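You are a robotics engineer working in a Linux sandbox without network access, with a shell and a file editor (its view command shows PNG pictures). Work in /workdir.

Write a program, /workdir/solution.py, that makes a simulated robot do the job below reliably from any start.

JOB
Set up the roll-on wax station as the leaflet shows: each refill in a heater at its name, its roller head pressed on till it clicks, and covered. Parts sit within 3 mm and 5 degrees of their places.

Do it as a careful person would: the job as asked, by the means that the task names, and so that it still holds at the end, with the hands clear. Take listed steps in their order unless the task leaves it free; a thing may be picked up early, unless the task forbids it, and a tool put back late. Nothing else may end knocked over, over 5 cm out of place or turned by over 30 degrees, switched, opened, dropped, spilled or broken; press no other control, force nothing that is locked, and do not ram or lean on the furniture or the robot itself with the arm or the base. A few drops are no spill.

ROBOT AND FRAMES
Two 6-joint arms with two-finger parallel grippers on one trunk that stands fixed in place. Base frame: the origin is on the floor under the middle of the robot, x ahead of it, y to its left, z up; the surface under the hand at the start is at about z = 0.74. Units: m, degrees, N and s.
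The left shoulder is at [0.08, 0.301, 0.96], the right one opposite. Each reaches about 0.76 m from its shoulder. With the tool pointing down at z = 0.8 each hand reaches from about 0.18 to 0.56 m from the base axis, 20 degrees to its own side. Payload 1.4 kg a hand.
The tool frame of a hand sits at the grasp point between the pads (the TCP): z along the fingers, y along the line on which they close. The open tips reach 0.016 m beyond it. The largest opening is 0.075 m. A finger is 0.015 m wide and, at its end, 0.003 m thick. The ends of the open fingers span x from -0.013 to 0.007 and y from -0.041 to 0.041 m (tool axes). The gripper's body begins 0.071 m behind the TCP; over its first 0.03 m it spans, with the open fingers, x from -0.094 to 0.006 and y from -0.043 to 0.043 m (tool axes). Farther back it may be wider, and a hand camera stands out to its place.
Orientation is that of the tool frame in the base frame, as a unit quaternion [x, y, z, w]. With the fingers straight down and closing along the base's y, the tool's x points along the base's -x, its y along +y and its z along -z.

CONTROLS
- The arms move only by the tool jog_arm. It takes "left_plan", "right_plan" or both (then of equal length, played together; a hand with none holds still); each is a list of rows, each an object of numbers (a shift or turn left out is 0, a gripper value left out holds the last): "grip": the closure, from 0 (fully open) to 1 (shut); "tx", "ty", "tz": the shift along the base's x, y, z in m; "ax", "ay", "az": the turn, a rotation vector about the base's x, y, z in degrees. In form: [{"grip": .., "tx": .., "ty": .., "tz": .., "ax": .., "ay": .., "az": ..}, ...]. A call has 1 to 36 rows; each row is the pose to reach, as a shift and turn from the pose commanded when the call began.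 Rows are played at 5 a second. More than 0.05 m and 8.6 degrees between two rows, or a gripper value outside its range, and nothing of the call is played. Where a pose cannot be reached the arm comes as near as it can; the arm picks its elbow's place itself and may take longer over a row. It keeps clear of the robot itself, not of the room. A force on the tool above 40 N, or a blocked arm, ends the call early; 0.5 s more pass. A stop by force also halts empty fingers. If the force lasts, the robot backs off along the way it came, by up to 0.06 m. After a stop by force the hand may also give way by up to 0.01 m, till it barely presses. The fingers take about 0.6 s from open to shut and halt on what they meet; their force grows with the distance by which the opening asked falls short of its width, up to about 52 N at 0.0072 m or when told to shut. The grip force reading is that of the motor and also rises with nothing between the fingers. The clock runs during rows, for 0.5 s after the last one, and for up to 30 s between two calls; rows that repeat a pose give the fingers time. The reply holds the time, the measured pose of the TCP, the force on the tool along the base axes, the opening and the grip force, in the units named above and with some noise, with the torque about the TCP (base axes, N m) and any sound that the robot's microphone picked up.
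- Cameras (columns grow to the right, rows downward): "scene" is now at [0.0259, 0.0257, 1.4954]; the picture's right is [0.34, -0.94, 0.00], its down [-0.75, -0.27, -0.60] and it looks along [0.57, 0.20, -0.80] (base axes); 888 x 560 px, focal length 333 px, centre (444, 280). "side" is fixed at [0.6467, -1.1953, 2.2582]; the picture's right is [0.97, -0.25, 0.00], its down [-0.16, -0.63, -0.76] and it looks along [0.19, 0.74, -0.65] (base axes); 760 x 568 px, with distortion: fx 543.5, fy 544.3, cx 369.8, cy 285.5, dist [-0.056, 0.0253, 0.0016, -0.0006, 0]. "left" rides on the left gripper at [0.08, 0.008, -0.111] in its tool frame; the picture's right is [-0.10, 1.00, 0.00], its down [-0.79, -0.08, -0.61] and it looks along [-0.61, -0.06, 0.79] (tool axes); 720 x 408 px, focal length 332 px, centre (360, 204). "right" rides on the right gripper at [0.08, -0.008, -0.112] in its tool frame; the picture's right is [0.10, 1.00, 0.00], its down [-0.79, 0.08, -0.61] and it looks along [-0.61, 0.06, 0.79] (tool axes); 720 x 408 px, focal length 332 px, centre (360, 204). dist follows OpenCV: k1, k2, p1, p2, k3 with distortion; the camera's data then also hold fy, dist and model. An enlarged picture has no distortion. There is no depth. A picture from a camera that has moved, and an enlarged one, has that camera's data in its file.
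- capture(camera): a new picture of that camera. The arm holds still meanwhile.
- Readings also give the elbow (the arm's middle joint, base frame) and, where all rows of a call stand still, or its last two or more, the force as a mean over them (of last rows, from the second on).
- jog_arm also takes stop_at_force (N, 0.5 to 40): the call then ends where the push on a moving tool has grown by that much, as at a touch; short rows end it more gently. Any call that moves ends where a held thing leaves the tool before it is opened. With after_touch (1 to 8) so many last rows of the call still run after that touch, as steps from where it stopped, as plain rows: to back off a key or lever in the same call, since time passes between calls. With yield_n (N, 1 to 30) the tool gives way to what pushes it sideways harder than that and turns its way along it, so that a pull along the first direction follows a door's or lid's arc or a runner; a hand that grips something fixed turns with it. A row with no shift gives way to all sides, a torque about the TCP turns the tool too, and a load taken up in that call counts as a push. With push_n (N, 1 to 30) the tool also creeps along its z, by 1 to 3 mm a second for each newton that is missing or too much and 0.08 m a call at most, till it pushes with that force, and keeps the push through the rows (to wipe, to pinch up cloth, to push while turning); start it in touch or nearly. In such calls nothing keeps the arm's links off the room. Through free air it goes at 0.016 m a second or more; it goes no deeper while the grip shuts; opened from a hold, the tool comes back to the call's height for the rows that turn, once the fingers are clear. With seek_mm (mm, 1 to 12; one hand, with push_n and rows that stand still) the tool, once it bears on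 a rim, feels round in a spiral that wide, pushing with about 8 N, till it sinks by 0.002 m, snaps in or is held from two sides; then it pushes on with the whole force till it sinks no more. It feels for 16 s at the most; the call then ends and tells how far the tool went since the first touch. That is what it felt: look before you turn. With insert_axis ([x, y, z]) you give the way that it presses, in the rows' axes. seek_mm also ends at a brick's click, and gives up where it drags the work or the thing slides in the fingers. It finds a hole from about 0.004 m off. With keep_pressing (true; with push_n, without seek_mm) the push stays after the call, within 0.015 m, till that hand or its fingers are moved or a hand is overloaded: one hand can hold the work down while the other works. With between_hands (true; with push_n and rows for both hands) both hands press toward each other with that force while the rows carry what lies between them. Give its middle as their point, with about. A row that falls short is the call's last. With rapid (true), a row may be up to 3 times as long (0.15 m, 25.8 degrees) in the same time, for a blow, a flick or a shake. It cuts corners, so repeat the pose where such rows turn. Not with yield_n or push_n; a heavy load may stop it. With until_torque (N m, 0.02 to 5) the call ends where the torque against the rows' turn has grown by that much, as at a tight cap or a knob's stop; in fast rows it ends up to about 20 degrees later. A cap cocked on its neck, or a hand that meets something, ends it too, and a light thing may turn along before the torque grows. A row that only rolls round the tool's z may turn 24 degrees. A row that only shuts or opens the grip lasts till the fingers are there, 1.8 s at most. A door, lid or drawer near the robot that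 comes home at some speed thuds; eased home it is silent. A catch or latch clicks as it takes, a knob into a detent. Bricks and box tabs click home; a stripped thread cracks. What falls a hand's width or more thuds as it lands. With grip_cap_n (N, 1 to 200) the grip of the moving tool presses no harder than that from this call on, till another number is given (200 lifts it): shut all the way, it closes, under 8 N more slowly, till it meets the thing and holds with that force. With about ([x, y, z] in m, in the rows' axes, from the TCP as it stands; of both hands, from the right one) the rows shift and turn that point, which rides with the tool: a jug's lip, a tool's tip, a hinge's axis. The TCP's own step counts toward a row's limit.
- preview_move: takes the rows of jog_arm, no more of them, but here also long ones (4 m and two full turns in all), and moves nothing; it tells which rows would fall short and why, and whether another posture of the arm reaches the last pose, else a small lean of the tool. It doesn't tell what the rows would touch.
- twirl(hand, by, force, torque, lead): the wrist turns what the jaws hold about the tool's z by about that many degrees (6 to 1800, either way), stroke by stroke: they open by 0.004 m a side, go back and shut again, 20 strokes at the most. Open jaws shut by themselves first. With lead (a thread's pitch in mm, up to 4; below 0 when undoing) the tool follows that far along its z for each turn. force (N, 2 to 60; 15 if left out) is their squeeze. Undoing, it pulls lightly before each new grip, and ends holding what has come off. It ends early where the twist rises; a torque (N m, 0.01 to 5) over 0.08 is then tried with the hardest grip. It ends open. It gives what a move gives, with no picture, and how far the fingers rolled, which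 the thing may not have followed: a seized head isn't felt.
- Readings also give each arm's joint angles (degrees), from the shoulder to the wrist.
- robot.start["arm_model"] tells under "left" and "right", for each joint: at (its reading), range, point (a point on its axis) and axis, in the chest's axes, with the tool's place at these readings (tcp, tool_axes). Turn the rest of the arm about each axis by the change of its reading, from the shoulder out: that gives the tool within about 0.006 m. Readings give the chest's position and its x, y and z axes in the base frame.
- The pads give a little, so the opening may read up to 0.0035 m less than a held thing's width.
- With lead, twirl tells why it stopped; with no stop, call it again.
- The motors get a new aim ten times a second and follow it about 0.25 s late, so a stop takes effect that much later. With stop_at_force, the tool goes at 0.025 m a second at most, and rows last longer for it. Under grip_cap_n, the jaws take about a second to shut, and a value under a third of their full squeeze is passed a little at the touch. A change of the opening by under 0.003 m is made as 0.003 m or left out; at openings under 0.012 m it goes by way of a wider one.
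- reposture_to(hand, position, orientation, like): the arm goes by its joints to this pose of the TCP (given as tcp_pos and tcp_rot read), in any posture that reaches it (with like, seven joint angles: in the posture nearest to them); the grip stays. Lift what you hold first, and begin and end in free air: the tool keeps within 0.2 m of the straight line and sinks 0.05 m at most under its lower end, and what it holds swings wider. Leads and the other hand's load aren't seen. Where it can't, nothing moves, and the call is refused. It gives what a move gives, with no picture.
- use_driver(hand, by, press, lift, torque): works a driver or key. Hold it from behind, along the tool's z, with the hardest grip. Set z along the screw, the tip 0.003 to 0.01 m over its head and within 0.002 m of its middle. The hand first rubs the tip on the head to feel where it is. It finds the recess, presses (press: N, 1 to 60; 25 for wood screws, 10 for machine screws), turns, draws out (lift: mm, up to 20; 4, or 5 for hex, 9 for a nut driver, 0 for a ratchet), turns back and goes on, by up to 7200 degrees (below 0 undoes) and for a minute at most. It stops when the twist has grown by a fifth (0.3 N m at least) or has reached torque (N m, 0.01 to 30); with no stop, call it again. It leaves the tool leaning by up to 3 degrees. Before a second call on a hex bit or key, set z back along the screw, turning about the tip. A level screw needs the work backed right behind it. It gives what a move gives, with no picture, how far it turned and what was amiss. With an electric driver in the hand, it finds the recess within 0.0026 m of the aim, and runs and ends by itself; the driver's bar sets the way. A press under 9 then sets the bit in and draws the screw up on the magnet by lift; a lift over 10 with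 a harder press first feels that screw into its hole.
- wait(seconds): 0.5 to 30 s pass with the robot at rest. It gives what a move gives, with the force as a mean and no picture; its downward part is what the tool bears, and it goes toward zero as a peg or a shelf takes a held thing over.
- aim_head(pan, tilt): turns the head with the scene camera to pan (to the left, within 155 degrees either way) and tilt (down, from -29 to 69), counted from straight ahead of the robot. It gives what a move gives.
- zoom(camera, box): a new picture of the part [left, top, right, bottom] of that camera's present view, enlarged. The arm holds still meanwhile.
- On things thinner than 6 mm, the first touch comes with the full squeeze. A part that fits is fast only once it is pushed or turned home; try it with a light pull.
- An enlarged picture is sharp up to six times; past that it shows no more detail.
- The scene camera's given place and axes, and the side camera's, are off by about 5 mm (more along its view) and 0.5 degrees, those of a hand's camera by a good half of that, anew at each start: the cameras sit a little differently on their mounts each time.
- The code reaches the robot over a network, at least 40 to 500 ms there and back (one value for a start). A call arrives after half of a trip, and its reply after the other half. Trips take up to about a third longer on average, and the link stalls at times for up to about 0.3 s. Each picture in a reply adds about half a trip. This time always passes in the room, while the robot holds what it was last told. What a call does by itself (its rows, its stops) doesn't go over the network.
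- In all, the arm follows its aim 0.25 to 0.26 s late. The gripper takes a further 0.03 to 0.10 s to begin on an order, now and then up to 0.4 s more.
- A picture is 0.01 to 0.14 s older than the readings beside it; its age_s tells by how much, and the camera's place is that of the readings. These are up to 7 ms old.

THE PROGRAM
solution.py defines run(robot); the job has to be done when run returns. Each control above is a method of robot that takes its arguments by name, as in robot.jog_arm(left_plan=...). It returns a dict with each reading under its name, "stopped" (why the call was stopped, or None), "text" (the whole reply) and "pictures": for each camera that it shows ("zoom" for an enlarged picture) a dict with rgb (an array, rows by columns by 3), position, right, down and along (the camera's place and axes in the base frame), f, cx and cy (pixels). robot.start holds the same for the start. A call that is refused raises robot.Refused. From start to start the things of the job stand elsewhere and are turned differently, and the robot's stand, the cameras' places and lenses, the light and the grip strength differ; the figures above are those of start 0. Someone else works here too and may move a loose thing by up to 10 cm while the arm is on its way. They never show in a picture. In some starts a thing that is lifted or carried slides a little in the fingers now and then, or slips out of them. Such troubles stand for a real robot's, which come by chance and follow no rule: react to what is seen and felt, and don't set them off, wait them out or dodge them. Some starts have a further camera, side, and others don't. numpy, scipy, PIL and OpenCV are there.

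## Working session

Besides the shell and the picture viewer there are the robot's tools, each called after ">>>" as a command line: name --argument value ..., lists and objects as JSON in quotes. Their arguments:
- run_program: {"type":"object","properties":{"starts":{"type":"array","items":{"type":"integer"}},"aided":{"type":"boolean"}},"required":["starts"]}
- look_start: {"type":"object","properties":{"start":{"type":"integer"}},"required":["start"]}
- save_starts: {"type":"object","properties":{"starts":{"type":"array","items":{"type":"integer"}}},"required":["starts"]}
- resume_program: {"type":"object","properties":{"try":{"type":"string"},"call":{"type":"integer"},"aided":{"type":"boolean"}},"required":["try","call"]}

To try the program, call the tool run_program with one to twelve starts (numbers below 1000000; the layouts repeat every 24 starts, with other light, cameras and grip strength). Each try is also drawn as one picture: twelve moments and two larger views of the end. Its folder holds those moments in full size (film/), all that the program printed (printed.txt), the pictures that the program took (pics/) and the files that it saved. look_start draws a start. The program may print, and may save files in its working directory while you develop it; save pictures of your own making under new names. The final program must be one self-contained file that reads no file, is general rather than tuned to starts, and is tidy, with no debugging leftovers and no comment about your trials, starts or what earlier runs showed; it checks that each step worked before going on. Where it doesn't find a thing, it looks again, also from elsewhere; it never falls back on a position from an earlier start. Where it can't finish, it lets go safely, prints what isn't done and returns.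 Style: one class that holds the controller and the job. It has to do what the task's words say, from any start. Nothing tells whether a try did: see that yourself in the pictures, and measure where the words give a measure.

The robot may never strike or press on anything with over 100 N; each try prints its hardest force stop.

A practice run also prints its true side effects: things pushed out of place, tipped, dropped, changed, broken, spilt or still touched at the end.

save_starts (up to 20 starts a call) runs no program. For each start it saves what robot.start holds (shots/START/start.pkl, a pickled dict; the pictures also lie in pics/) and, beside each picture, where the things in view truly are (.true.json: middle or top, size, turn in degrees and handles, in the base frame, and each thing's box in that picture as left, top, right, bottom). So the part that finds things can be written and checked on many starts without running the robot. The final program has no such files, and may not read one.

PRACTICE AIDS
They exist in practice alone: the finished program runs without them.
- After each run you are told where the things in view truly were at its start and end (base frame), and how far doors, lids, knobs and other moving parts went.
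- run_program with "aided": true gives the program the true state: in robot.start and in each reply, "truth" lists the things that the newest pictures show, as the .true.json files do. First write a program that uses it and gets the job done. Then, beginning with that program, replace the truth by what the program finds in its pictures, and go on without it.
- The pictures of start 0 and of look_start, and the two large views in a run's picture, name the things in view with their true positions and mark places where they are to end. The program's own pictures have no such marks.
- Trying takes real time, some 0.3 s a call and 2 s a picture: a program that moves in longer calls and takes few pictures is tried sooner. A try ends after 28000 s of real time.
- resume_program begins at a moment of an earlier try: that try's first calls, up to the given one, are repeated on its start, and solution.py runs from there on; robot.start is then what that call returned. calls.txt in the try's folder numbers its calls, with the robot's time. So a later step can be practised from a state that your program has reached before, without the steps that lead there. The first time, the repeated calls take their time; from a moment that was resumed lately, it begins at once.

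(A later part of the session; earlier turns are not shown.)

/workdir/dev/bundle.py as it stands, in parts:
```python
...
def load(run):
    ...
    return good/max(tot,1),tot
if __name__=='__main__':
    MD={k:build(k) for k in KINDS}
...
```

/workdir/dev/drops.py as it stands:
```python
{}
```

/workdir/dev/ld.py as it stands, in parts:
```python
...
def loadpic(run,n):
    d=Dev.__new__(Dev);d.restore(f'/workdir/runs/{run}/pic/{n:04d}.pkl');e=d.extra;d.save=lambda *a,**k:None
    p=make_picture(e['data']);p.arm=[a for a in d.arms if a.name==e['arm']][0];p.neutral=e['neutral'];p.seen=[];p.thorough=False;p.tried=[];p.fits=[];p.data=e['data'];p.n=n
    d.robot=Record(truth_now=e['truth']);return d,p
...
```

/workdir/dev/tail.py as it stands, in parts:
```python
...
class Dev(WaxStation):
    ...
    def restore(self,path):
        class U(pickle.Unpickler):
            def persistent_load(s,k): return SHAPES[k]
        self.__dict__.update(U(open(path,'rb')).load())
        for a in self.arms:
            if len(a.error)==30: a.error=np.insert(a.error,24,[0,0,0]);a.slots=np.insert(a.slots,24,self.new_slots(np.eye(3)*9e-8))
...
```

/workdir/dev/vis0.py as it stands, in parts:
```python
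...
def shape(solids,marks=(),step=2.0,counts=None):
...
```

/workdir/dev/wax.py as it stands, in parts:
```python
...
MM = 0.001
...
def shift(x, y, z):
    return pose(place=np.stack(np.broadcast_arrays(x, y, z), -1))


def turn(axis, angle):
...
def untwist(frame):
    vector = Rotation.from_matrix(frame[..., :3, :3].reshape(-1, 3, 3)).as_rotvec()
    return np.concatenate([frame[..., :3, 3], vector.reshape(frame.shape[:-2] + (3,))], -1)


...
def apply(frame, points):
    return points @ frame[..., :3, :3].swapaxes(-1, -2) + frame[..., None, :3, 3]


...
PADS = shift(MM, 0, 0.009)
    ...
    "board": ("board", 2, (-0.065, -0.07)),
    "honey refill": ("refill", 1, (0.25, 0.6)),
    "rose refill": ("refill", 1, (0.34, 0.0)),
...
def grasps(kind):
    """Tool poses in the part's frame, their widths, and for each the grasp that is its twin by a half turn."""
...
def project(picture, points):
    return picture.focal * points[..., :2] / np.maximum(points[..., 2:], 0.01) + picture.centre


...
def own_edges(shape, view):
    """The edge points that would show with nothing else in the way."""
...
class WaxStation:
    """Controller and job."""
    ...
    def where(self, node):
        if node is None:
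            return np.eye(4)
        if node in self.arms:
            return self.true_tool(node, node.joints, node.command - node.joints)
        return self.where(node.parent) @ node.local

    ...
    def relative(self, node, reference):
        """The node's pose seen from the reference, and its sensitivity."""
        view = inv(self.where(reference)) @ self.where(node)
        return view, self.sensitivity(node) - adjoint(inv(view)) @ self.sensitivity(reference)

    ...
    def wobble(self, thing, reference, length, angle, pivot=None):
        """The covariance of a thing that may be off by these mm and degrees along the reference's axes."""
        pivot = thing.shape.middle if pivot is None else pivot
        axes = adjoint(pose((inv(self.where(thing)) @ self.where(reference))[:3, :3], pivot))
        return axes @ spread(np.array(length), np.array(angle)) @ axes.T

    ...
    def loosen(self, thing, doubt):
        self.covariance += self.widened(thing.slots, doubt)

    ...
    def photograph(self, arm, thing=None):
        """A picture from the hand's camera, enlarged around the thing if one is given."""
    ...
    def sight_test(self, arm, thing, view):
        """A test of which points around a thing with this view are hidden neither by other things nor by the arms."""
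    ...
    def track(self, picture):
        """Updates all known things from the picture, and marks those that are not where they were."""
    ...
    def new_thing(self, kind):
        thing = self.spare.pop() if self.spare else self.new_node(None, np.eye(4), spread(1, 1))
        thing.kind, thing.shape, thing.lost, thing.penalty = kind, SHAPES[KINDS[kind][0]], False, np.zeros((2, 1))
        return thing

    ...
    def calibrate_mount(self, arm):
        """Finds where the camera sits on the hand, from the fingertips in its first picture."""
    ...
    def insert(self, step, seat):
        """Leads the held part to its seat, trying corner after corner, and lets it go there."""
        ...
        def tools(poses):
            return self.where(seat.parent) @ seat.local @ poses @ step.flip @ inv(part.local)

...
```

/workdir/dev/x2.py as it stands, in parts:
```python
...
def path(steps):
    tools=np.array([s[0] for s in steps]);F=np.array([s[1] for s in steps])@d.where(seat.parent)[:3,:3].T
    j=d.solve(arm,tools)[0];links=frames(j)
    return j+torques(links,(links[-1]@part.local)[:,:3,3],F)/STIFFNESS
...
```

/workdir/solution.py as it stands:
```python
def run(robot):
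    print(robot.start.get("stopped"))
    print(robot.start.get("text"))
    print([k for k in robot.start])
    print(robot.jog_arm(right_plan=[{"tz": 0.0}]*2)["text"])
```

>>> resume_program --try "058_start101" --call 182 --aided true

```text
start 101: the program ran to its end; ended at 314 s after 1 calls; force stops 0; side effects: wax refill0 is still touched; picture: runs/059_start101/film.png
truly, at the start (base frame, m): wax heater dock middle [0.551, -0.092, 0.759], turned -150.0 degrees; heater sleeve middle [0.507, 0.356, 0.798], turned -10.0 degrees; honey wax refill middle [0.609, -0.293, 0.807], turned -89.0 degrees; roller cover middle [0.561, 0.292, 0.76], turned 100.0 degrees; heater sleeve middle [0.581, 0.145, 0.798], turned 104.0 degrees; rose wax refill middle [0.565, -0.349, 0.807], turned 11.0 degrees; roller cover middle [0.492, 0.253, 0.76], turned -8.0 degrees; heater sleeve middle [0.504, 0.111, 0.798], turned 142.0 degrees; aloe wax refill middle [0.611, -0.463, 0.807], turned -89.0 degrees; roller cover middle [0.455, 0.204, 0.757], turned 168.0 degrees; wide roller head middle [0.552, -0.435, 0.759], turned 126.0 degrees; medium roller head middle [0.504, -0.295, 0.763], turned -89.0 degrees; narrow roller head middle [0.458, -0.344, 0.759], turned 101.0 degrees; left wax station board middle [0.584, 0.221, 0.744], turned -92.0 degrees; right wax station board middle [0.555, -0.379, 0.748], turned -89.0 degrees
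truly, at the end (base frame, m): wax heater dock middle [0.55, -0.091, 0.759], turned -149.0 degrees; heater sleeve middle [0.48, -0.14, 0.804], turned -149.0 degrees; honey wax refill middle [0.617, -0.059, 0.934], turned -149.0 degrees; roller cover middle [0.561, 0.292, 0.76], turned 100.0 degrees; heater sleeve middle [0.553, -0.096, 0.804], turned 31.0 degrees; rose wax refill middle [0.565, -0.349, 0.807], turned 11.0 degrees; roller cover middle [0.492, 0.253, 0.76], turned -8.0 degrees; heater sleeve middle [0.626, -0.052, 0.804], turned 31.0 degrees; aloe wax refill middle [0.611, -0.463, 0.807], turned -89.0 degrees; roller cover middle [0.455, 0.204, 0.757], turned 168.0 degrees; wide roller head middle [0.552, -0.435, 0.759], turned 126.0 degrees; medium roller head middle [0.504, -0.295, 0.763], turned -89.0 degrees; narrow roller head middle [0.458, -0.344, 0.759], turned 101.0 degrees; wax station leaflet middle [0.877, -0.088, 0.873], turned -82.0 degrees; left wax station board middle [0.584, 0.221, 0.744], turned -92.0 degrees; right wax station board middle [0.555, -0.379, 0.748], turned -89.0 degrees
truly, parts that move: nail bar stool seat turns from 0 (shut) to 360 (open) degrees: 0 at the start, 0 to 0 on the way, 0 at the end
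None
clock: 313.2
left_tcp_pos: [0.3021, 0.4408, 1.0425]
left_tcp_rot: [0.217, 0.899, -0.083, 0.371]
left_ft_force: [0.8, 1.6, 1.5]
left_torque: [0.04, 0.01, 0.03]
left_gripper_width: 0.0748
left_grip_force: 0.0
left_joint angles: [-47.1, -10.0, 0.0, 103.9, 70.3, 47.6, -68.2]
left_elbow: [0.042, 0.2809, 1.22]
right_tcp_pos: [0.6139, -0.0565, 0.9968]
right_tcp_rot: [-0.249, 0.893, 0.106, 0.359]
right_ft_force: [-6.3, -2.6, -3.5]
right_torque: [0.03, -0.08, 0.01]
right_gripper_width: 0.0246
right_grip_force: 24.6
right_joint angles: [22.3, 54.6, 0.0, 28.7, 53.2, 83.2, -6.2]
right_elbow: [0.2781, -0.2111, 1.113]
right joints allow a turn about the tool's z of: [120.0, -110.0]
chest position: [-0.0, 0.0, 0.96]
chest axes: [[1.0, 0.0, 0.0], [0.0, 1.0, 0.0], [0.0, 0.0, 1.0]]
head pan, tilt: [5.5, 58.9]
['stopped', 'text', 'clock', 'left_tcp_pos', 'left_tcp_rot', 'left_ft_force', 'left_torque', 'left_gripper_width', 'left_grip_force', 'left_joint angles', 'left_elbow', 'right_tcp_pos', 'right_tcp_rot', 'right_ft_force', 'right_torque', 'right_gripper_width', 'right_grip_force', 'right_joint angles', 'right_elbow', "right joints allow a turn about the tool's z of", 'chest position', 'chest axes', 'head pan, tilt', 'truth', 'pictures', 'arm_model']
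clock: 314.2
left_tcp_pos: [0.3021, 0.4408, 1.0425]
left_tcp_rot: [0.217, 0.899, -0.083, 0.371]
left_ft_force: [1.5, 0.9, 1.1]
left_mean force: [1.52, 1.27, 1.34]
left_torque: [0.04, -0.03, 0.04]
left_gripper_width: 0.0748
left_grip_force: 0.1
left_joint angles: [-47.1, -10.0, 0.0, 103.9, 70.3, 47.6, -68.2]
left_elbow: [0.042, 0.2809, 1.22]
right_tcp_pos: [0.6139, -0.0565, 0.997]
right_tcp_rot: [-0.249, 0.893, 0.106, 0.359]
right_ft_force: [-5.4, -1.5, -1.4]
right_mean force: [-4.96, -1.56, -2.98]
right_torque: [-0.01, -0.01, -0.02]
right_gripper_width: 0.0246
right_grip_force: 25.2
right_joint angles: [22.3, 54.6, 0.0, 28.7, 53.1, 83.2, -6.2]
right_elbow: [0.2781, -0.2111, 1.113]
right joints allow a turn about the tool's z of: [120.0, -110.0]
chest position: [-0.0, 0.0, 0.96]
chest axes: [[1.0, 0.0, 0.0], [0.0, 1.0, 0.0], [0.0, 0.0, 1.0]]
head pan, tilt: [5.5, 58.9]
```

View /tmp/m.png

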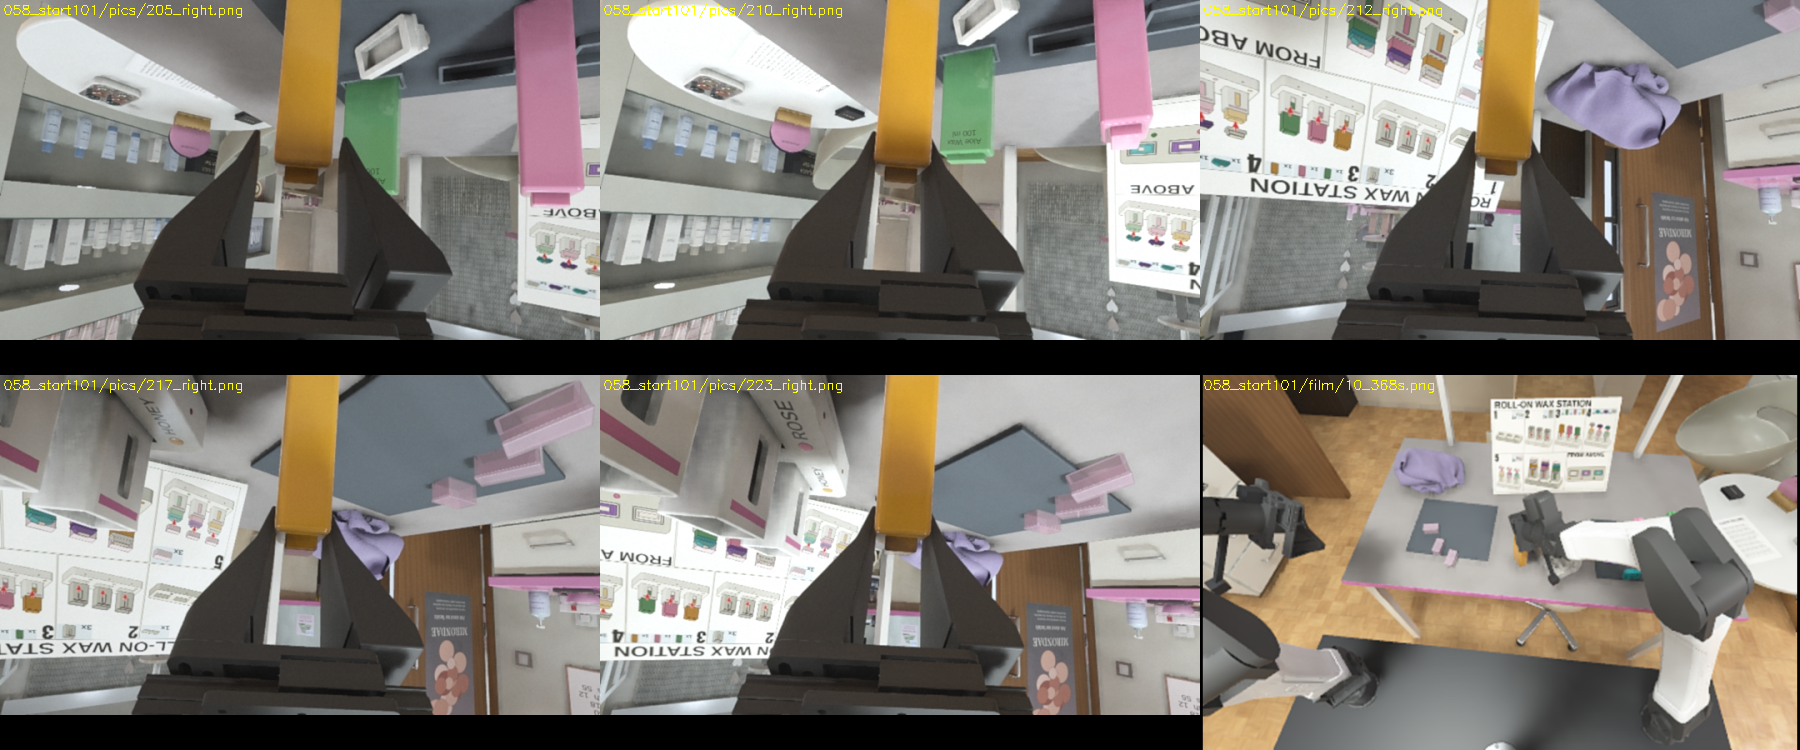

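```bash
cd /workdir && cp dev/bak/final_057.py solution.py; cat dev/ld.py; ls dev; ls shots | tr '\n' ' '; sed -n 285,302p solution.py; sed -n 405,435p solution.py; sed -n 483,602p solution.py
```

```text
import sys,pickle,time,glob,json;sys.path.insert(0,'/workdir/dev')
exec(open('/workdir/solution.py').read())
from show import mont
def load(run,n=None):
    d=Dev.__new__(Dev);f=sorted(glob.glob(f'/workdir/runs/{run}/st/*.pkl'))[-1] if n is None else f'/workdir/runs/{run}/st/{n:04d}.pkl'
    d.restore(f);d.save=lambda:None;return d

def loadpic(run,n):
    d=Dev.__new__(Dev);d.restore(f'/workdir/runs/{run}/pic/{n:04d}.pkl');e=d.extra;d.save=lambda *a,**k:None
    p=make_picture(e['data']);p.arm=[a for a in d.arms if a.name==e['arm']][0];p.neutral=e['neutral'];p.seen=[];p.thorough=False;p.tried=[];p.fits=[];p.data=e['data'];p.n=n
    d.robot=Record(truth_now=e['truth']);return d,p
def plays(run):
    f=open(f'/workdir/runs/{run}/plays.pkl','rb');o=[]
    while True:
        try:o.append(pickle.load(f))
        except EOFError:return o
kind_of=_kind
def fitlog(run):
    F=[];f=open(f'/workdir/runs/{run}/fits.pkl','rb')
    while True:
        try:F.append(pickle.load(f))
        except EOFError:return F
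__pycache__
bak
bundle.py
bundle2.py
chain.py
collect_survey.py
depth.py
det.py
dim.json
dockmove.py
drift.py
drops.py
ed.py
final.py
fkfit.py
fkfit2.py
fkfit3.py
fkfit4.py
fr.py
gripview.py
held.py
inhand.py
kinfit.py
knocks.py
lagfit.py
lagfit2.py
ld.py
lib0.py
ls.py
mk.py
mont.py
moved.py
moves.py
off0.py
off1.pkl
off1.py
off2.py
off3.py
off4.py
off5.py
off6.py
off7.py
off8.py
p1.py
p2.py
p3.py
p4.py
p5.py
p6.py
patch_old.py
pics.py
pl.py
press.py
rate.py
ready.py
recon.py
replan.py
resume.txt
roll.py
room.py
seen2.py
show.py
skew.py
slide.py
stuck.py
tail.py
tol.py
tries.py
variants.py
vis0.py
wax.py
x0.py
x1.py
x2.py
x2h.py
x3.py
x4.py
x5.py
x6.py
xl.sh
0 1 10 11 2 21 24 25 26 27 28 29 3 30 31 32 33 34 35 4 5 6 7 8 9 

@lru_cache(64)
def finger_model(opening):
    """The two fingers in the tool's frame, and the hulls behind which they and their rails hide things."""
    half = opening / MM / 2
    shape = model([[ring(5.9 - edge, thickness, 0, z, (5.9 + edge) / 2, side * (half + thickness / 2))
                    for z, edge, thickness in ((-11.6, -26.4, 7.5), (14.3, -3.5, 2.8))] for side in (1, -1)], step=1.0)
    real = shape.points[:, 2] > -11.5 * MM
    shape.points, shape.tangents, shape.normals = shape.points[real], shape.tangents[real], shape.normals[real]
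    shape.sharp = np.zeros(real.sum(), bool)
    outline = ((15, -4, 3.5), (-50, -92, 28), (-70, -92, 28))
    shape.hulls = []
    shape.screens = [hull(np.array([(x, side * (half + y), z) for z, edge, thickness in outline for x in (edge, 7)
                                    for y in (0, thickness)]) * MM) for side in (1, -1)]
    shape.screens.append(hull(np.vstack([ring(102, 150, 0, z, -42) for z in (-59, -100)]) * MM))
    return shape


@lru_cache(16)
def grasps(kind):
    """Tool poses in the part's frame, their widths, and for each the grasp that is its twin by a half turn."""
    shape, heights = SHAPES[KINDS[kind][0]], np.array(look_up(GRIPS, kind).heights) * MM
    quarter, height, tilt = np.reshape(np.meshgrid(np.arange(4), heights, radians(np.arange(-180, 180, 5)),
                                                   indexing="ij"), (3, -1))
    if shape.lookalikes:
        height = np.where(np.cos(tilt) < -0.45, 2 * shape.middle[2] - height, height)
    tools = shift(0, 0, height) @ turn(2, quarter * np.pi / 2) @ turn(1, -tilt) @ DOWN @ inv(PADS)
    widths = 2 * shape.half[1 - quarter.astype(int) % 2]
    return Record(tools=tools, widths=widths, twins=np.roll(np.arange(len(tools)), len(tools) // 2))


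@lru_cache(16)
def pinches(kind):
    """Grasps that sit askew on the part by up to 30 degrees, with their widths and skews."""
    shape, holds, hand = SHAPES[KINDS[kind][0]], grasps(kind), hand_balls(OPENING)
    yaw, lean, back = np.reshape(np.meshgrid(*[radians(np.arange(-24, 25, 8))] * 2, [0, 0.007]), (3, -1, 1))
    tools = holds.tools[::3] @ PADS @ turn(2, yaw) @ turn(0, lean) @ inv(PADS) @ shift(0, 0, -back)
    skews, widths = np.broadcast_arrays(np.hypot(yaw, lean), holds.widths[::3])
    tips = (tools @ shift(MM, np.array([0.47 * widths, -0.47 * widths]), 0.012))[..., :3, 3]
    usable = (np.sort(abs(tips - shape.middle) - shape.half) < [0, -0.003, 0]).all((0, -1)) & (skews < radians(30))
    usable[usable] = gaps_to(shape.boxes, apply(tools[usable], hand[:, :3]), hand[:, 3]).min(1) > 0.0035
    return Record(tools=tools[usable], widths=(widths + 0.035 * skews).round(2)[usable], skews=skews[usable])


def grasp_distances(kind, tool):
    """How unlike each of the grasps is to this tool pose in the part's frame; 1 is a clearly different one."""
    return norm(offset(grasps(kind).tools, tool) / np.repeat([0.02, radians(15)], 3), axis=1)



def make_picture(data):
    """A picture with its brightness, redness and yellowness on a logarithmic scale."""
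    mix = np.array([[0.3, 1.0, 0.4], [0.5, -1.0, 0.4], [0.2, 0.0, -0.8]], "f4")
    tone = np.log(data["rgb"].astype("f4") + 25) @ mix
    return Record(tone=cv2.GaussianBlur(tone, (0, 0), 0.7), **vars(lens_of(data)))


def project(picture, points):
    return picture.focal * points[..., :2] / np.maximum(points[..., 2:], 0.01) + picture.centre


def within(picture, pixels, border=4):
    return ((pixels > border) & (pixels < picture.size - border)).all(-1)


def hidden(planes, eye, points, slack):
    """Which lines of sight pass through the convex hull."""
    near, far = planes[:, :3] @ eye + planes[:, 3] + slack, points @ planes[:, :3].T + planes[:, 3] + slack
    crossing = near / (near - far + 1e-12)
    enters, leaves = np.where(near > 0, crossing, 0).max(1), np.where(far > 0, crossing, 1).min(1)
    return ~((near > 0) & (far > 0)).any(1) & (enters < leaves)


def own_edges(shape, view):
    """The edge points that would show with nothing else in the way."""
    eye = -view[:3, 3] @ view[:3, :3]
    turned = (unit(eye - shape.points)[:, None] * shape.normals).sum(2)
    index = np.flatnonzero((turned.prod(1) < 0) | (shape.sharp & (turned.min(1) > 0.1)))
    if len(shape.hulls) > 1:
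        for planes in shape.hulls:
            index = index[~hidden(planes, eye, shape.points[index], 0.2 * MM)]
    return index


def unblocked(points, blockers):
    """Which points, given in the camera's frame, lie behind none of the (hulls, view) blockers."""
    free = np.ones(len(points), bool)
    for hulls, view in blockers:
        back = inv(view)
        for planes in hulls:
            free &= ~hidden(planes, back[:3, 3], apply(back, points), -0.8 * MM)
    return free


def past_balls(points, centres, radii):
    """Which points, given in the camera's frame, lie behind none of the balls."""
    nearest = np.clip(points @ centres.T / (points ** 2).sum(1)[:, None], 0, 1)[..., None] * points[:, None]
    return (norm(nearest - centres, axis=2) >= radii).all(1)


def trace(picture, shape, view, index):
    """Edge points in the camera's frame, their pixels and the directions across the edges."""
    points, tangents = apply(view, shape.points[index]), shape.tangents[index] @ view[:3, :3].T
    along = unit(tangents[:, :2] - points[:, :2] / points[:, 2:] * tangents[:, 2:])
    return points, project(picture, points), along[:, ::-1] * [1, -1]


def profiles(picture, pixels, across, reach):
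    """Places and strengths of the picture's edges on short lines across the model's edges."""
    steps = np.arange(-reach - 2, reach + 3)
    tone = 0
    for aside in (-1.5, 0, 1.5):
        line = ((pixels + aside * across[:, ::-1] * [1, -1])[:, None] + steps[:, None] * across[:, None]).astype("f4")
        tone = tone + cv2.remap(picture.tone, line, None, cv2.INTER_LINEAR, borderMode=cv2.BORDER_REPLICATE) / 3
    slope = norm(tone[:, 2:] - tone[:, :-2], axis=2)
    before, here, after = slope[:, :-2], slope[:, 1:-1], slope[:, 2:]
    peak = (here > before) & (here >= after) & (here > 0.02)
    places = steps[2:-2] + peak * 0.5 * (before - after) / np.minimum(before - 2 * here + after, -1e-9)
    return places, peak * here ** 2 / (here ** 2 + 0.06 ** 2) * (0.5 + 0.5 * here / (here + 0.25))


def backing(places, strengths, spot, width):
    """The edges' votes for a spot on each line, and how well they back it."""
    votes = strengths * np.exp(-0.5 * ((places - spot) / width) ** 2)
    return votes, votes.sum(1) / (votes.sum(1) + 0.15)


def match(picture, shape, view, leeway, expected, doubt, in_sight):
    """Fits a shape to the edges, from within leeway of view, with a prior (expected, doubt) on its pose."""
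    prior, draws = inv(doubt), np.random.default_rng(0).normal(0, 1.3, (6, 1500))
    grain = max(1, 0.3 * MM * picture.focal / apply(view, shape.middle[None])[0, 2])
    for stage, width in enumerate(grain * np.array([2.5, 2.5, 1.5, 1.0, 0.9])):
        if stage < 3:
            every = own_edges(shape, view)
            points = apply(view, shape.points[every])
            index = every[within(picture, project(picture, points)) & in_sight(points)]
            if len(index) < 20:
                return None
        points, pixels, across = trace(picture, shape, view, index)
        pull = np.c_[across, -(across * points[:, :2]).sum(1) / points[:, 2]] * picture.focal / points[:, 2:]
        pull = pull @ view[:3, :3]
        slopes = np.c_[pull, np.cross(shape.points[index], pull)]
        if stage == 0:
            trials = np.linalg.cholesky(leeway) @ draws
            moves = slopes @ trials
            if moves.std() > 1.5:
                reach = int(min(3 * moves.std() + 3, 40 * grain))
                merit = cv2.GaussianBlur(profiles(picture, pixels, across, reach)[1], (0, 1), 1 + moves.std() / 8)
                found = np.take_along_axis(merit, np.clip(np.rint(moves).astype(int) + reach, 0, 2 * reach), 1)
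                view = view @ twist(trials[:, np.argmax(found.mean(0) * (1 - 0.004 * (draws ** 2).sum(0)))])
            continue
        places, strengths = profiles(picture, pixels, across, int(2.5 * width) + 2)
        worth = min(1, shape.step * picture.focal / points[:, 2].mean() / 5) / width ** 2
        astray, step = untwist(inv(expected) @ view), np.zeros(6)
        for _ in range(3):
            votes, support = backing(places, strengths, (slopes @ step)[:, None], width)
            weighted = slopes.T * support * worth
            information = weighted @ slopes + prior
            step = np.linalg.solve(information, weighted @ ((votes * places).sum(1) / (votes.sum(1) + 1e-9))
                                   - prior @ astray)
        view = view @ twist(step)
    astray, around = untwist(inv(expected) @ view), profiles(picture, pixels[::2], across[::2], int(8 * width))
    beside = np.mean([backing(*around, side * 5 * width, width)[1] for side in (1, -1)])
    return Record(view=view, doubt=inv(information), surprise=np.sqrt(astray @ prior @ astray),
                  support=support.mean() / shape.clarity, shown=len(index) / len(every),
                  contrast=support.mean() - beside, merit=(support - 0.45).sum())
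```

>>> save_starts --starts '[101]'

```text
shots/101: start.pkl, pics/000_scene.true.json, pics/000_right.true.json, pics/000_left.true.json, pics/000_side.true.json
```

```bash
cd /workdir && cat > dev/hold.py <<'E'
import sys,pickle,json,time
from PIL import Image
exec(open('/workdir/solution.py').read())
def data(run,name):
    j=json.load(open(f'/workdir/runs/{run}/pics/{name}.json'));j['rgb']=np.array(Image.open(f'/workdir/runs/{run}/pics/{name}.png').convert('RGB'));return j
class Rob:
    def capture(s,camera): return {'pictures':{camera:s.d}}
def setup(start):
    r=Rob();r.start=pickle.load(open(f'/workdir/shots/{start}/start.pkl','rb'));w=WaxStation(r)
    for a in w.arms:w.calibrate_mount(a)
    return r,w
def draw(d,p,w,part,view):
    im=d['rgb'][...,::-1].copy();idx=own_edges(part.shape,view);pts=apply(view,part.shape.points[idx]);ok=w.sight_test(p.arm,part,view)(pts)
    for q,o in zip(project(p,pts),ok):cv2.circle(im,tuple(q.round().astype(int).tolist()),1,(255,0,0) if o else (0,0,255),-1)
    return im
if __name__=='__main__':
    r,w=setup(101);arm=w.arms[1];run='058_start101'
    part=w.new_thing('honey refill');w.things.append(part);arm.opening=0.0246;arm.load=part
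    r.d=data(run,'210_right');p=w.photograph(arm)
    G=grasps(part.kind);g=np.argmin([np.abs((w.where(arm)@inv(t))[2,2]-1)+abs(t[2,3]-0.11)+wd for t,wd in zip(G.tools,G.widths)])
    w.put(part,arm,inv(G.tools[g]));w.loosen(part,w.wobble(part,arm,(2.5,.6,2.5),(1,3,1)));nom=part.local.copy()
    of=w.fit
    def fit(*a,**k):
        f=of(*a,**k);F.append(f);return f
    w.fit=fit;ims=[]
    for n in ['210_right','212_right','217_right','223_right','228_right','234_right']:
        r.d=data(run,n);p=w.photograph(arm);F=[];t=time.process_time();w.track(p)
        print(n,len(F),round(time.process_time()-t,1),[(round(f.support,2),round(f.shown,2),round(f.surprise,1),round(f.merit)) for f in F[:2] if f],part in p.seen,part.lost,(untwist(inv(nom)@part.local)*([1000]*3+[57.3]*3)).round(1))
        ims.append(draw(r.d,p,w,part,w.relative(part,arm.camera)[0])[:330,200:520])
    cv2.imwrite('/tmp/m.png',np.hstack(ims))
E
python3 dev/hold.py 2>&1 | sed 's/np.float64//g'
```

```text
210_right 1 0.0 [((0.93), 0.65, (3.6), 52)] True False [ 8.3  0.4  3.4  0.2 -1.8 -0. ]
212_right 2 0.1 [((0.75), 0.63, (6.1), 29), ((0.89), 0.68, (2.1), 49)] True False [14.4  0.3 17.6  0.1 -5.8 -0.1]
217_right 2 0.1 [((0.72), 0.69, (1.3), 26), ((0.75), 0.69, (0.7), 30)] True False [13.5  0.3 18.   0.3 -5.8 -0.3]
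223_right 380 12.4 [((0.61), 0.71, (3.1), 11), ((0.63), 0.74, (1.3), 12)] True False [12.2 -0.1 -2.  -0.1 -2.2 -0.2]
228_right 1 0.0 [((0.94), 0.62, (2.2), 52)] True False [ 9.9 -0.3 -1.8 -0.2 -1.9 -0.1]
234_right 1 0.0 [((0.94), 0.66, (1.9), 55)] True False [ 8.6 -0.2 -1.8 -0.2 -1.7  0. ]
```

View /tmp/m.png

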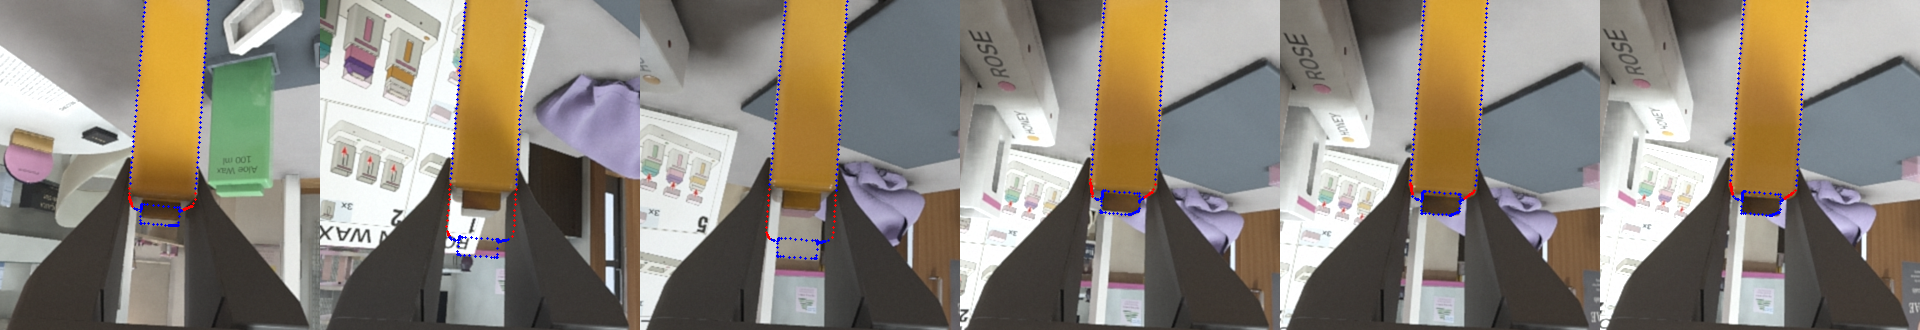

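```bash
cd /workdir && sed -n 603,625p solution.py; cat > /tmp/a.py <<'E'
__name__='x'
exec(open('/workdir/dev/hold.py').read())
r,w=setup(101);arm=w.arms[1];run='058_start101'
part=w.new_thing('honey refill');w.things.append(part);arm.opening=0.0246;arm.load=part
r.d=data(run,'210_right');p=w.photograph(arm)
G=grasps(part.kind)
c=[np.abs((w.where(arm)@inv(t))[2,2]-1)+abs((t@PADS)[2,3]-0.102)+wd for t,wd in zip(G.tools,G.widths)];g=np.argmin(c)
print(PADS[:3,3],np.degrees(np.arccos(-G.tools[g][2,2])))
nom=inv(G.tools[g])
for n in ['210_right','212_right','217_right','223_right']:
    r.d=data(run,n);p=w.photograph(arm);out=[]
    for dz in range(-16,45,4):
        w.put(part,arm,nom@shift(0,0,dz*MM));w.loosen(part,w.wobble(part,arm,(2,.6,2),(1,3,1)))
        f=w.fit(p,part)
        if f:
            d=untwist(inv(nom@shift(0,0,.102))@arm.camera.local@f.view@shift(0,0,.102))
            out.append(f'{dz}:{d[2]*1e3:.0f},{d[0]*1e3:.0f} s{f.support:.2f} m{f.merit:.0f}')
    print(n,' | '.join(out))
E
python3 /tmp/a.py
```

```text
def silhouette(picture, shape, view):
    """The mask of the pixels that a thing covers."""
    mask = np.zeros(picture.size[::-1], "u1")
    corners = apply(view, shape.corners)
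    if corners[:, 2].min() > 0.01:
        outline = cv2.convexHull(np.rint(np.clip(project(picture, corners), -5000, 5000) * 8).astype("i4"))
        cv2.fillConvexPoly(mask, outline, 1, shift=3)
    return mask


def colour_map(picture, colour):
    """How well each pixel fits a colour. White things are grey and brighter than what lies around them."""
    tone = cv2.GaussianBlur(picture.tone, (0, 0), 1) - picture.neutral
    light, hue = tone[..., 0], tone[..., 1:]
    if colour is None:
        span = int(picture.focal * 0.2)
        around = cv2.morphologyEx(light, cv2.MORPH_OPEN, np.ones((span, span), "u1"))
        return np.clip(np.maximum(light - 0.1, light - around - 0.12) / 0.15, 0, 1) * (norm(hue, axis=2) < 0.055)
    colour = np.array(colour, "f4")
    nearest = np.clip(hue @ colour / (colour @ colour), 0.8, 1.2)[..., None] * colour
    return np.exp(-0.5 * (norm(hue - nearest, axis=2) / (0.012 + 0.16 * norm(colour))) ** 2) * (light > -1.2)


[0.001 0.    0.009] 50.00000000000001
210_right -16:-12,11 s0.66 m21 | -12:-9,-1 s0.46 m-9 | -8:-1,7 s0.80 m23 | -4:-2,8 s0.67 m21 | 0:3,5 s0.92 m50 | 4:3,5 s0.91 m49 | 8:3,5 s0.92 m55 | 12:10,2 s0.74 m30 | 16:10,3 s0.74 m28 | 20:19,2 s0.81 m38 | 24:19,1 s0.81 m40 | 28:26,-0 s0.69 m22 | 32:26,1 s0.69 m25 | 36:33,-0 s0.80 m24 | 40:37,2 s0.85 m23 | 44:40,1 s0.82 m21
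212_right -16:-10,-0 s0.46 m-9 | -12:-8,7 s0.66 m17 | -8:-3,9 s0.89 m45 | -4:-3,9 s0.88 m44 | 0:-3,9 s0.89 m45 | 4:-6,5 s0.73 m30 | 8:5,5 s0.75 m20 | 12:12,2 s0.60 m7 | 16:17,5 s0.85 m34 | 20:17,5 s0.88 m40 | 24:24,3 s0.85 m39 | 28:22,-0 s0.69 m22 | 32:31,-1 s0.69 m20 | 36:37,0 s0.82 m24 | 40:34,-0 s0.84 m24 | 44:40,-1 s0.82 m22
217_right -16:-11,10 s0.54 m1 | -12:-11,10 s0.61 m10 | -8:-4,7 s0.82 m36 | -4:-3,8 s0.86 m41 | 0:-1,6 s0.92 m50 | 4:-1,6 s0.91 m56 | 8:3,9 s0.70 m22 | 12:9,3 s0.67 m20 | 16:14,1 s0.60 m11 | 20:19,-0 s0.75 m31 | 24:25,0 s0.82 m36 | 28:28,3 s0.80 m29 | 32:29,1 s0.80 m30 | 36:34,0 s0.81 m23 | 40:37,1 s0.85 m24 | 44:38,1 s0.81 m21
223_right -16:-9,7 s0.76 m24 | -12:-9,-0 s0.66 m17 | -8:-9,6 s0.69 m23 | -4:-2,7 s0.91 m47 | 0:-2,7 s0.90 m47 | 4:-2,7 s0.89 m48 | 8:5,9 s0.76 m29 | 12:5,1 s0.76 m31 | 16:8,0 s0.61 m12 | 20:22,6 s0.77 m24 | 24:28,5 s0.83 m31 | 28:29,5 s0.84 m32 | 32:33,0 s0.89 m31 | 36:35,1 s0.89 m30 | 40:38,0 s0.84 m24 | 44:38,0 s0.82 m22
```

```bash
cd /workdir && for d in runs/*/pic; do echo -n "$(dirname $d | sed 's/runs.//'):$(ls $d | wc -l) "; done; echo; nproc; df -h /workdir | tail -1; cat dev/slide.py | head -50; cat dev/mk.py; grep -n "def " dev/tail.py; cat dev/resume.txt
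```

```text
028_start1:159 028_start10:150 028_start11:135 028_start6:151 028_start8:114 028_start9:161 029_start1:142 029_start24:100 029_start26:140 029_start27:142 029_start29:147 029_start31:133 030_start50:424 030_start51:228 030_start53:257 030_start56:434 030_start57:247 030_start58:151 032_start33:240 032_start50:235 032_start53:219 032_start56:219 032_start58:325 033_start25:253 033_start34:303 033_start55:265 033_start57:264 034_start48:0 034_start49:0 034_start52:0 034_start81:0 034_start82:0 035_start82:0 036_start82:0 037_start48:0 038_start48:0 039_start49:0 040_start81:0 041_start81:0 042_start54:0 042_start59:0 042_start72:0 042_start74:0 042_start75:0 042_start76:0 043_start76:244 044_start73:236 044_start77:227 044_start78:240 044_start79:226 044_start80:218 044_start83:214 046_start12:289 046_start17:215 046_start36:285 051_start21:224 051_start45:228 051_start69:244 053_start21:199 054_start37:217 054_start38:216 054_start39:221 054_start43:218 054_start46:233 054_start93:211 
2
/dev/vda        252G   21G   61G  26% /
import sys;sys.path.insert(0,'/workdir/dev')
from ld import *
import os
for run in sys.argv[1:]:
    F=[];f=open(f'/workdir/runs/{run}/fits.pkl','rb')
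    while True:
        try:F.append(pickle.load(f))
        except EOFError:break
    tot=0
    for n in sorted(int(os.path.basename(x)[:4]) for x in glob.glob(f'/workdir/runs/{run}/pic/*.pkl')):
        d=Dev.__new__(Dev);d.restore(f'/workdir/runs/{run}/pic/{n:04d}.pkl')
        held=[a.load for a in d.arms if a.load]
        if not held: continue
        d,p=loadpic(run,n);t=[a.load for a in d.arms if a.load][0];tot+=1
        for o in sorted(d.things,key=lambda e:-norm(e.shape.half)):
            if o is t: break
            g=o.kind!='leaflet' and d.fit(p,o)
            if g and g.shown>.25 and g.support>.72 and g.surprise<5: d.accept(p,o,g)
        a=d.fit(p,t)
        if not a or a.shown<.25: continue
        w=d.fit(p,t,d.slack(t))
        c=apply(d.where(t),t.shape.middle[None])[0];T=[x for x in d.extra['truth'] if _kind(x['name'])==t.kind]
        T=min(T,key=lambda x:norm(c-x['centre'])) if T else None
        tilt=lambda v:np.degrees(np.arccos((d.where(p.arm.camera)@v)[2,2]))
        if w and d.has_slid(t,w) or T and abs(tilt(a.view)-T['tilt'])>4:
            moved=apply(twist(w.astray),t.shape.middle[None])-t.shape.middle
            print(run[-1],n,t.kind[:9].ljust(9),'own ' if p.arm is t.parent else 'look','w%.0f'%(t.parent.opening*1000),'sup %.2f %.2f merit %.0f %.0f shown %.2f'%(a.support,w.support,a.merit,w.merit,a.shown),'slide %.1fmm %.0fdeg'%(norm(moved)*1000,np.degrees(norm(w.astray[3:]))),'tilt %.0f %.0f true'%(tilt(a.view),tilt(w.view)),T and round(T['tilt']))
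    print(run,tot,'held pictures')
import glob,sys,re
src=''.join(open(f).read() for f in sorted(glob.glob('/workdir/src/*.py')))
clean=''.join(l for l in src.splitlines(True) if not l.rstrip().endswith('#D'))
open('/workdir/dev/wax.py','w').write(clean)
open('/workdir/solution.py','w').write(clean if 'final' in sys.argv else src+open('/workdir/dev/tail.py').read())
compile(clean,'wax','exec');print(clean.count('\n'),'lines')
6:def _kind(n):
16:    def note(self,*a,loud=False):
20:    def call(self,control,**k):
26:    def play(self,arm,commands,opening=None,**o):
34:    def pick(self,step):
44:    def played(self,arm,path,r):
47:    def photograph(self,arm,thing=None):
51:    def fit(self,picture,thing,slack=0,leeway=None):
55:    def accept(self,picture,thing,fit):
57:    def flush(self):
63:    def overlay(self,p):
70:    def truth_of(self,part):
74:    def foot(self,tag,part,seat,step):
77:    def survey(self):
79:    def save(self,folder='st',extra=None):
86:            def persistent_id(s,o): return sh.get(id(o))
88:    def restore(self,path):
90:            def persistent_load(s,k): return SHAPES[k]
94:    def plan(self,parts,seat):
99:    def __init__(s,r): s.r=r;s.start=r.start;s.Refused=r.Refused;s.truth_now=[]
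100:    def __getattr__(s,k):
102:        def g(**a):
107:def run(robot):
fresh /workdir/shots/21/start.pkl
```

```bash
cd /workdir && grep -n "def track" -A 48 src/e_seeing.py; grep -n "def set_down" -A 16 src/h_job.py; grep -n "def put_away" -A 60 src/j_run.py | tail -24
```

```text
75:    def track(self, picture):
76-        """Updates all known things from the picture, and marks those that are not where they were."""
77-        low = self.where(picture.arm.camera)[2, 3] < TABLE + 0.12
78-        for thing in sorted(self.things, key=lambda each: (each.parent is not picture.arm, -norm(each.shape.half))):
79-            large = thing.kind in FITTINGS
80-            fit = thing.kind != "leaflet" and not (large and low) and self.fit(picture, thing)
81-            if not fit or (fit.shown < 0.25 and (fit.support < 0.88 or fit.surprise > 3 or not thing.parent)):
82-                continue
83-            in_view = fit.shown > (0.25 if thing.parent in self.arms else 0.3 + 0.1 * large)
84-            if in_view and (fit.support < 0.88 or fit.surprise > 4):
85-                wider = self.fit(picture, thing, self.slack(thing, picture.arm))
86-                least = 0.82 if large or thing.parent is picture.arm else 0.72
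87-                if wider and wider.support > max(least, fit.support + (0.06 if fit.surprise < 4.5 else -0.02)):
88-                    fit = wider
89-                elif thing.parent is picture.arm and fit.support < 0.72 and thing.shape.half[2] > 0.03:
90-                    fit = self.regain(picture, thing, max(0.74, fit.support + 0.15)) or fit
91-            if fit.support > 0.72 and fit.surprise < 5:
92-                self.accept(picture, thing, fit)
93-            elif fit.shown > 0.5 and fit.support < 0.5:
94-                thing.lost = True
95-        return picture
96-
97-    def regain(self, picture, part, support):
98-        """Matches a long part that has slid far in the fingers, over all the ways in which they could hold it."""
99-        before, slides, fits = part.local, np.arange(-60, 61, 12) * MM, []
100-        x, z, angle = np.reshape(np.meshgrid(slides, slides, radians(np.arange(-60, 61, 20))), (3, -1))
101-        places = PADS @ turn(1, angle) @ shift(x, 0, z) @ inv(PADS) @ before
102-        beyond = abs((inv(places) @ PADS)[:, :3, 3] - part.shape.middle) - part.shape.half
103-        for place in places[beyond.max(1) < 0.008]:
104-            part.local = place
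105-            fit = self.fit(picture, part, self.slack(part, picture.arm))
106-            if fit and fit.support > support and fit.shown > 0.4 and fit.surprise < 5:
107-                fits.append((place, fit))
108-        part.local, fit = max(fits, key=lambda each: each[1].merit, default=(before, None))
109-        self.note("regain", part.kind, "%.2f" % support, fit and "%.2f %.2f" % (fit.support, fit.shown), fit and offset(inv(picture.arm.camera.local @ fit.view) @ PADS, inv(before) @ PADS) * np.repeat([1000, 57], 3), self.truth_of(part))  #D
110-        return fit
111-
112-    def identify(self, picture, thing, places, colour):
113-        """The best match for the thing among these places and their lookalikes. The thing is put there."""
114-        shape, before, camera, fits = thing.shape, thing.local, self.where(picture.arm.camera), []
115-        loose = ((40, 40, 0.3), (0.05, 0.05, 30)) if thing.kind in FITTINGS else ((30, 30, 6), (9, 9, 20))
116-
117-        def attempt(place):
118-            self.put(thing, None, place)
119-            fit = self.fit(picture, thing, self.widened(thing.slots, self.wobble(thing, None, *loose)),
120-                           self.wobble(thing, None, min(55 * norm(shape.half) + 1, 8), 3))
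121-            if fit and fit.surprise < 5:
122-                covered, fit.start = silhouette(picture, shape, fit.view) > 0, place
123-                if colour[covered].sum() > 0.15 * covered.sum() * fit.shown:
79:    def set_down(self, step):
80-        arm, part = step.arm, step.part
81-        place = step.place @ step.flip
82-        self.go_above(arm, [shift(0, 0, far) @ place @ inv(part.local) for far in (0.05, 0.035)])
83-        self.watch(arm)
84-        tool = shift(0, 0, -MM) @ place @ inv(part.local)
85-        self.glide(arm, [shift(0, 0, 0.018) @ tool])
86-        self.glide(arm, [tool], step=0.002)
87-        self.settle(arm, tool, (9, 9, 3), tries=1)
88-        self.let_go(arm)
89-        self.forget(part)
90-        self.search([part.kind], place[:3, 3])
91-
177-                self.recover()
178-                if seat:
179-                    seat.setbacks += 1
180-                    if seat.setbacks > MOST_SETBACKS:
181-                        raise
182-        raise Setback("too many steps went wrong")
183-
184-    def run(self):
185-        try:
186-            self.survey()
187-            self.assemble()
188-        except Setback as trouble:
189-            print(f"Stopped, since {trouble}.")
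190-        for arm in self.arms:
191-            for action in (self.put_away, self.park):
192-                with suppress(Setback):
193-                    action(arm)
194-        for stack, kinds in zip(self.stacks, STACKS):
195-            if len(stack) < len(kinds):
196-                print(f"Not done at the {kinds[1].split()[0]} bay: {', '.join(kinds[len(stack):])}.")
197-
198-
199-def run(robot):
200-    WaxStation(robot).run()
```

```bash
cd /workdir && python3 dev/mk.py && cat > dev/holdbench.py <<'E'
import sys;sys.path.insert(0,'/workdir/dev')
from ld import *
import os,copy
cf='/workdir/dev/holdcases.json'
if not os.path.exists(cf):
    C=[]
    for run in sorted(os.listdir('/workdir/runs')):
        if run[:3] not in('043','044','046','051','053','054'):continue
        for f in sorted(glob.glob(f'/workdir/runs/{run}/pic/*.pkl')):
            d=Dev.__new__(Dev);d.restore(f);a=[a for a in d.arms if a.name==d.extra['arm']][0]
            if a.load and a.load.shape.half[2]>.03:C.append((run,int(os.path.basename(f)[:4])))
    json.dump(C,open(cf,'w'))
C=json.load(open(cf));first,every=int(sys.argv[2]),int(sys.argv[3]);out=[]
for i,(run,n) in list(enumerate(C))[first::every]:
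    d,p=loadpic(run,n);d.note=lambda *a,**k:None;d.truth_of=lambda p:None;arm=p.arm;t=arm.load;d.things=[t];d.__class__=WaxStation
    f=d.fit(p,t)
    if not f or f.support<.8 or f.shown<.25:
        out.append((run,n,t.kind,-1,0,f and f.support,f and f.shown,0));continue
    ref=arm.camera.local@f.view;rng=np.random.default_rng(i);cov,cam,err,loc=d.covariance.copy(),arm.camera.local.copy(),arm.error.copy(),t.local.copy()
    for lvl,(lo,hi,ang) in enumerate([(0,0,0),(3,8,4),(3,8,4),(8,20,12)]+[(20,40,40)]*(i%3==0)):
        for _ in range(50):
            a=rng.uniform(0,6.3);L=rng.uniform(lo,hi)*MM
            q=PADS@turn(1,radians(rng.uniform(-ang,ang)))@shift(L*np.cos(a),0,L*np.sin(a))@inv(PADS)@loc
            if (abs((inv(q)@PADS)[:3,3]-t.shape.middle)-t.shape.half).max()<-.002:break
        d.covariance,arm.camera.local,arm.error,t.local,t.lost,p.seen=cov.copy(),cam.copy(),err.copy(),q,False,[]
        t0=time.process_time();d.track(p);dt=time.process_time()-t0
        e=norm(apply(inv(arm.camera.local)@t.local,t.shape.corners)-apply(f.view,t.shape.corners),axis=1).max()/MM
        out.append((run,n,t.kind,lvl,e,f.support,t in p.seen,dt))
pickle.dump(out,open(f'/tmp/hb_{sys.argv[1]}_{first}.pkl','wb'))
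E
cat > dev/holdsum.py <<'E'
import sys,glob,pickle,numpy as np
for tag in sys.argv[1:]:
    o=sum((pickle.load(open(f,'rb')) for f in glob.glob(f'/tmp/hb_{tag}_*.pkl')),[])
    for k in('sleeve','refill'):
        print(tag,k,'skipped',sum(k in x[2] and x[3]<0 for x in o))
        for name,L in(('none',[0]),('small',[1,2]),('mid',[3]),('large',[4])):
            s=[x for x in o if k in x[2] and x[3] in L];e=np.array([x[4] for x in s])
            if len(s):print('  ',name,len(s),'>6mm',(e>6).sum(),'>12',(e>12).sum(),'>25',(e>25).sum(),'unseen',sum(not x[6] for x in s),'med %.1f'%np.median(e),'t %.2f'%np.mean([x[7] for x in s]))
E
export OMP_NUM_THREADS=1 OPENBLAS_NUM_THREADS=1; time python3 dev/holdbench.py x 0 1000; python3 -c "import json;print(len(json.load(open('dev/holdcases.json'))))"; (timeout 500 python3 dev/holdbench.py old 0 6 & timeout 500 python3 dev/holdbench.py old 1 6; wait); python3 dev/holdsum.py old
```

```text
2011 lines
530
old sleeve skipped 17
   none 32 >6mm 0 >12 0 >25 0 unseen 0 med 1.0 t 0.03
   small 64 >6mm 9 >12 1 >25 0 unseen 4 med 0.7 t 0.82
   mid 32 >6mm 4 >12 2 >25 0 unseen 1 med 0.6 t 3.03
old refill skipped 1
   none 39 >6mm 5 >12 0 >25 0 unseen 0 med 1.9 t 0.03
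   small 78 >6mm 22 >12 1 >25 0 unseen 2 med 3.0 t 0.18
   mid 39 >6mm 11 >12 8 >25 1 unseen 3 med 1.2 t 2.23
real	0m14.493s
user	0m11.564s
sys	0m1.866s
```

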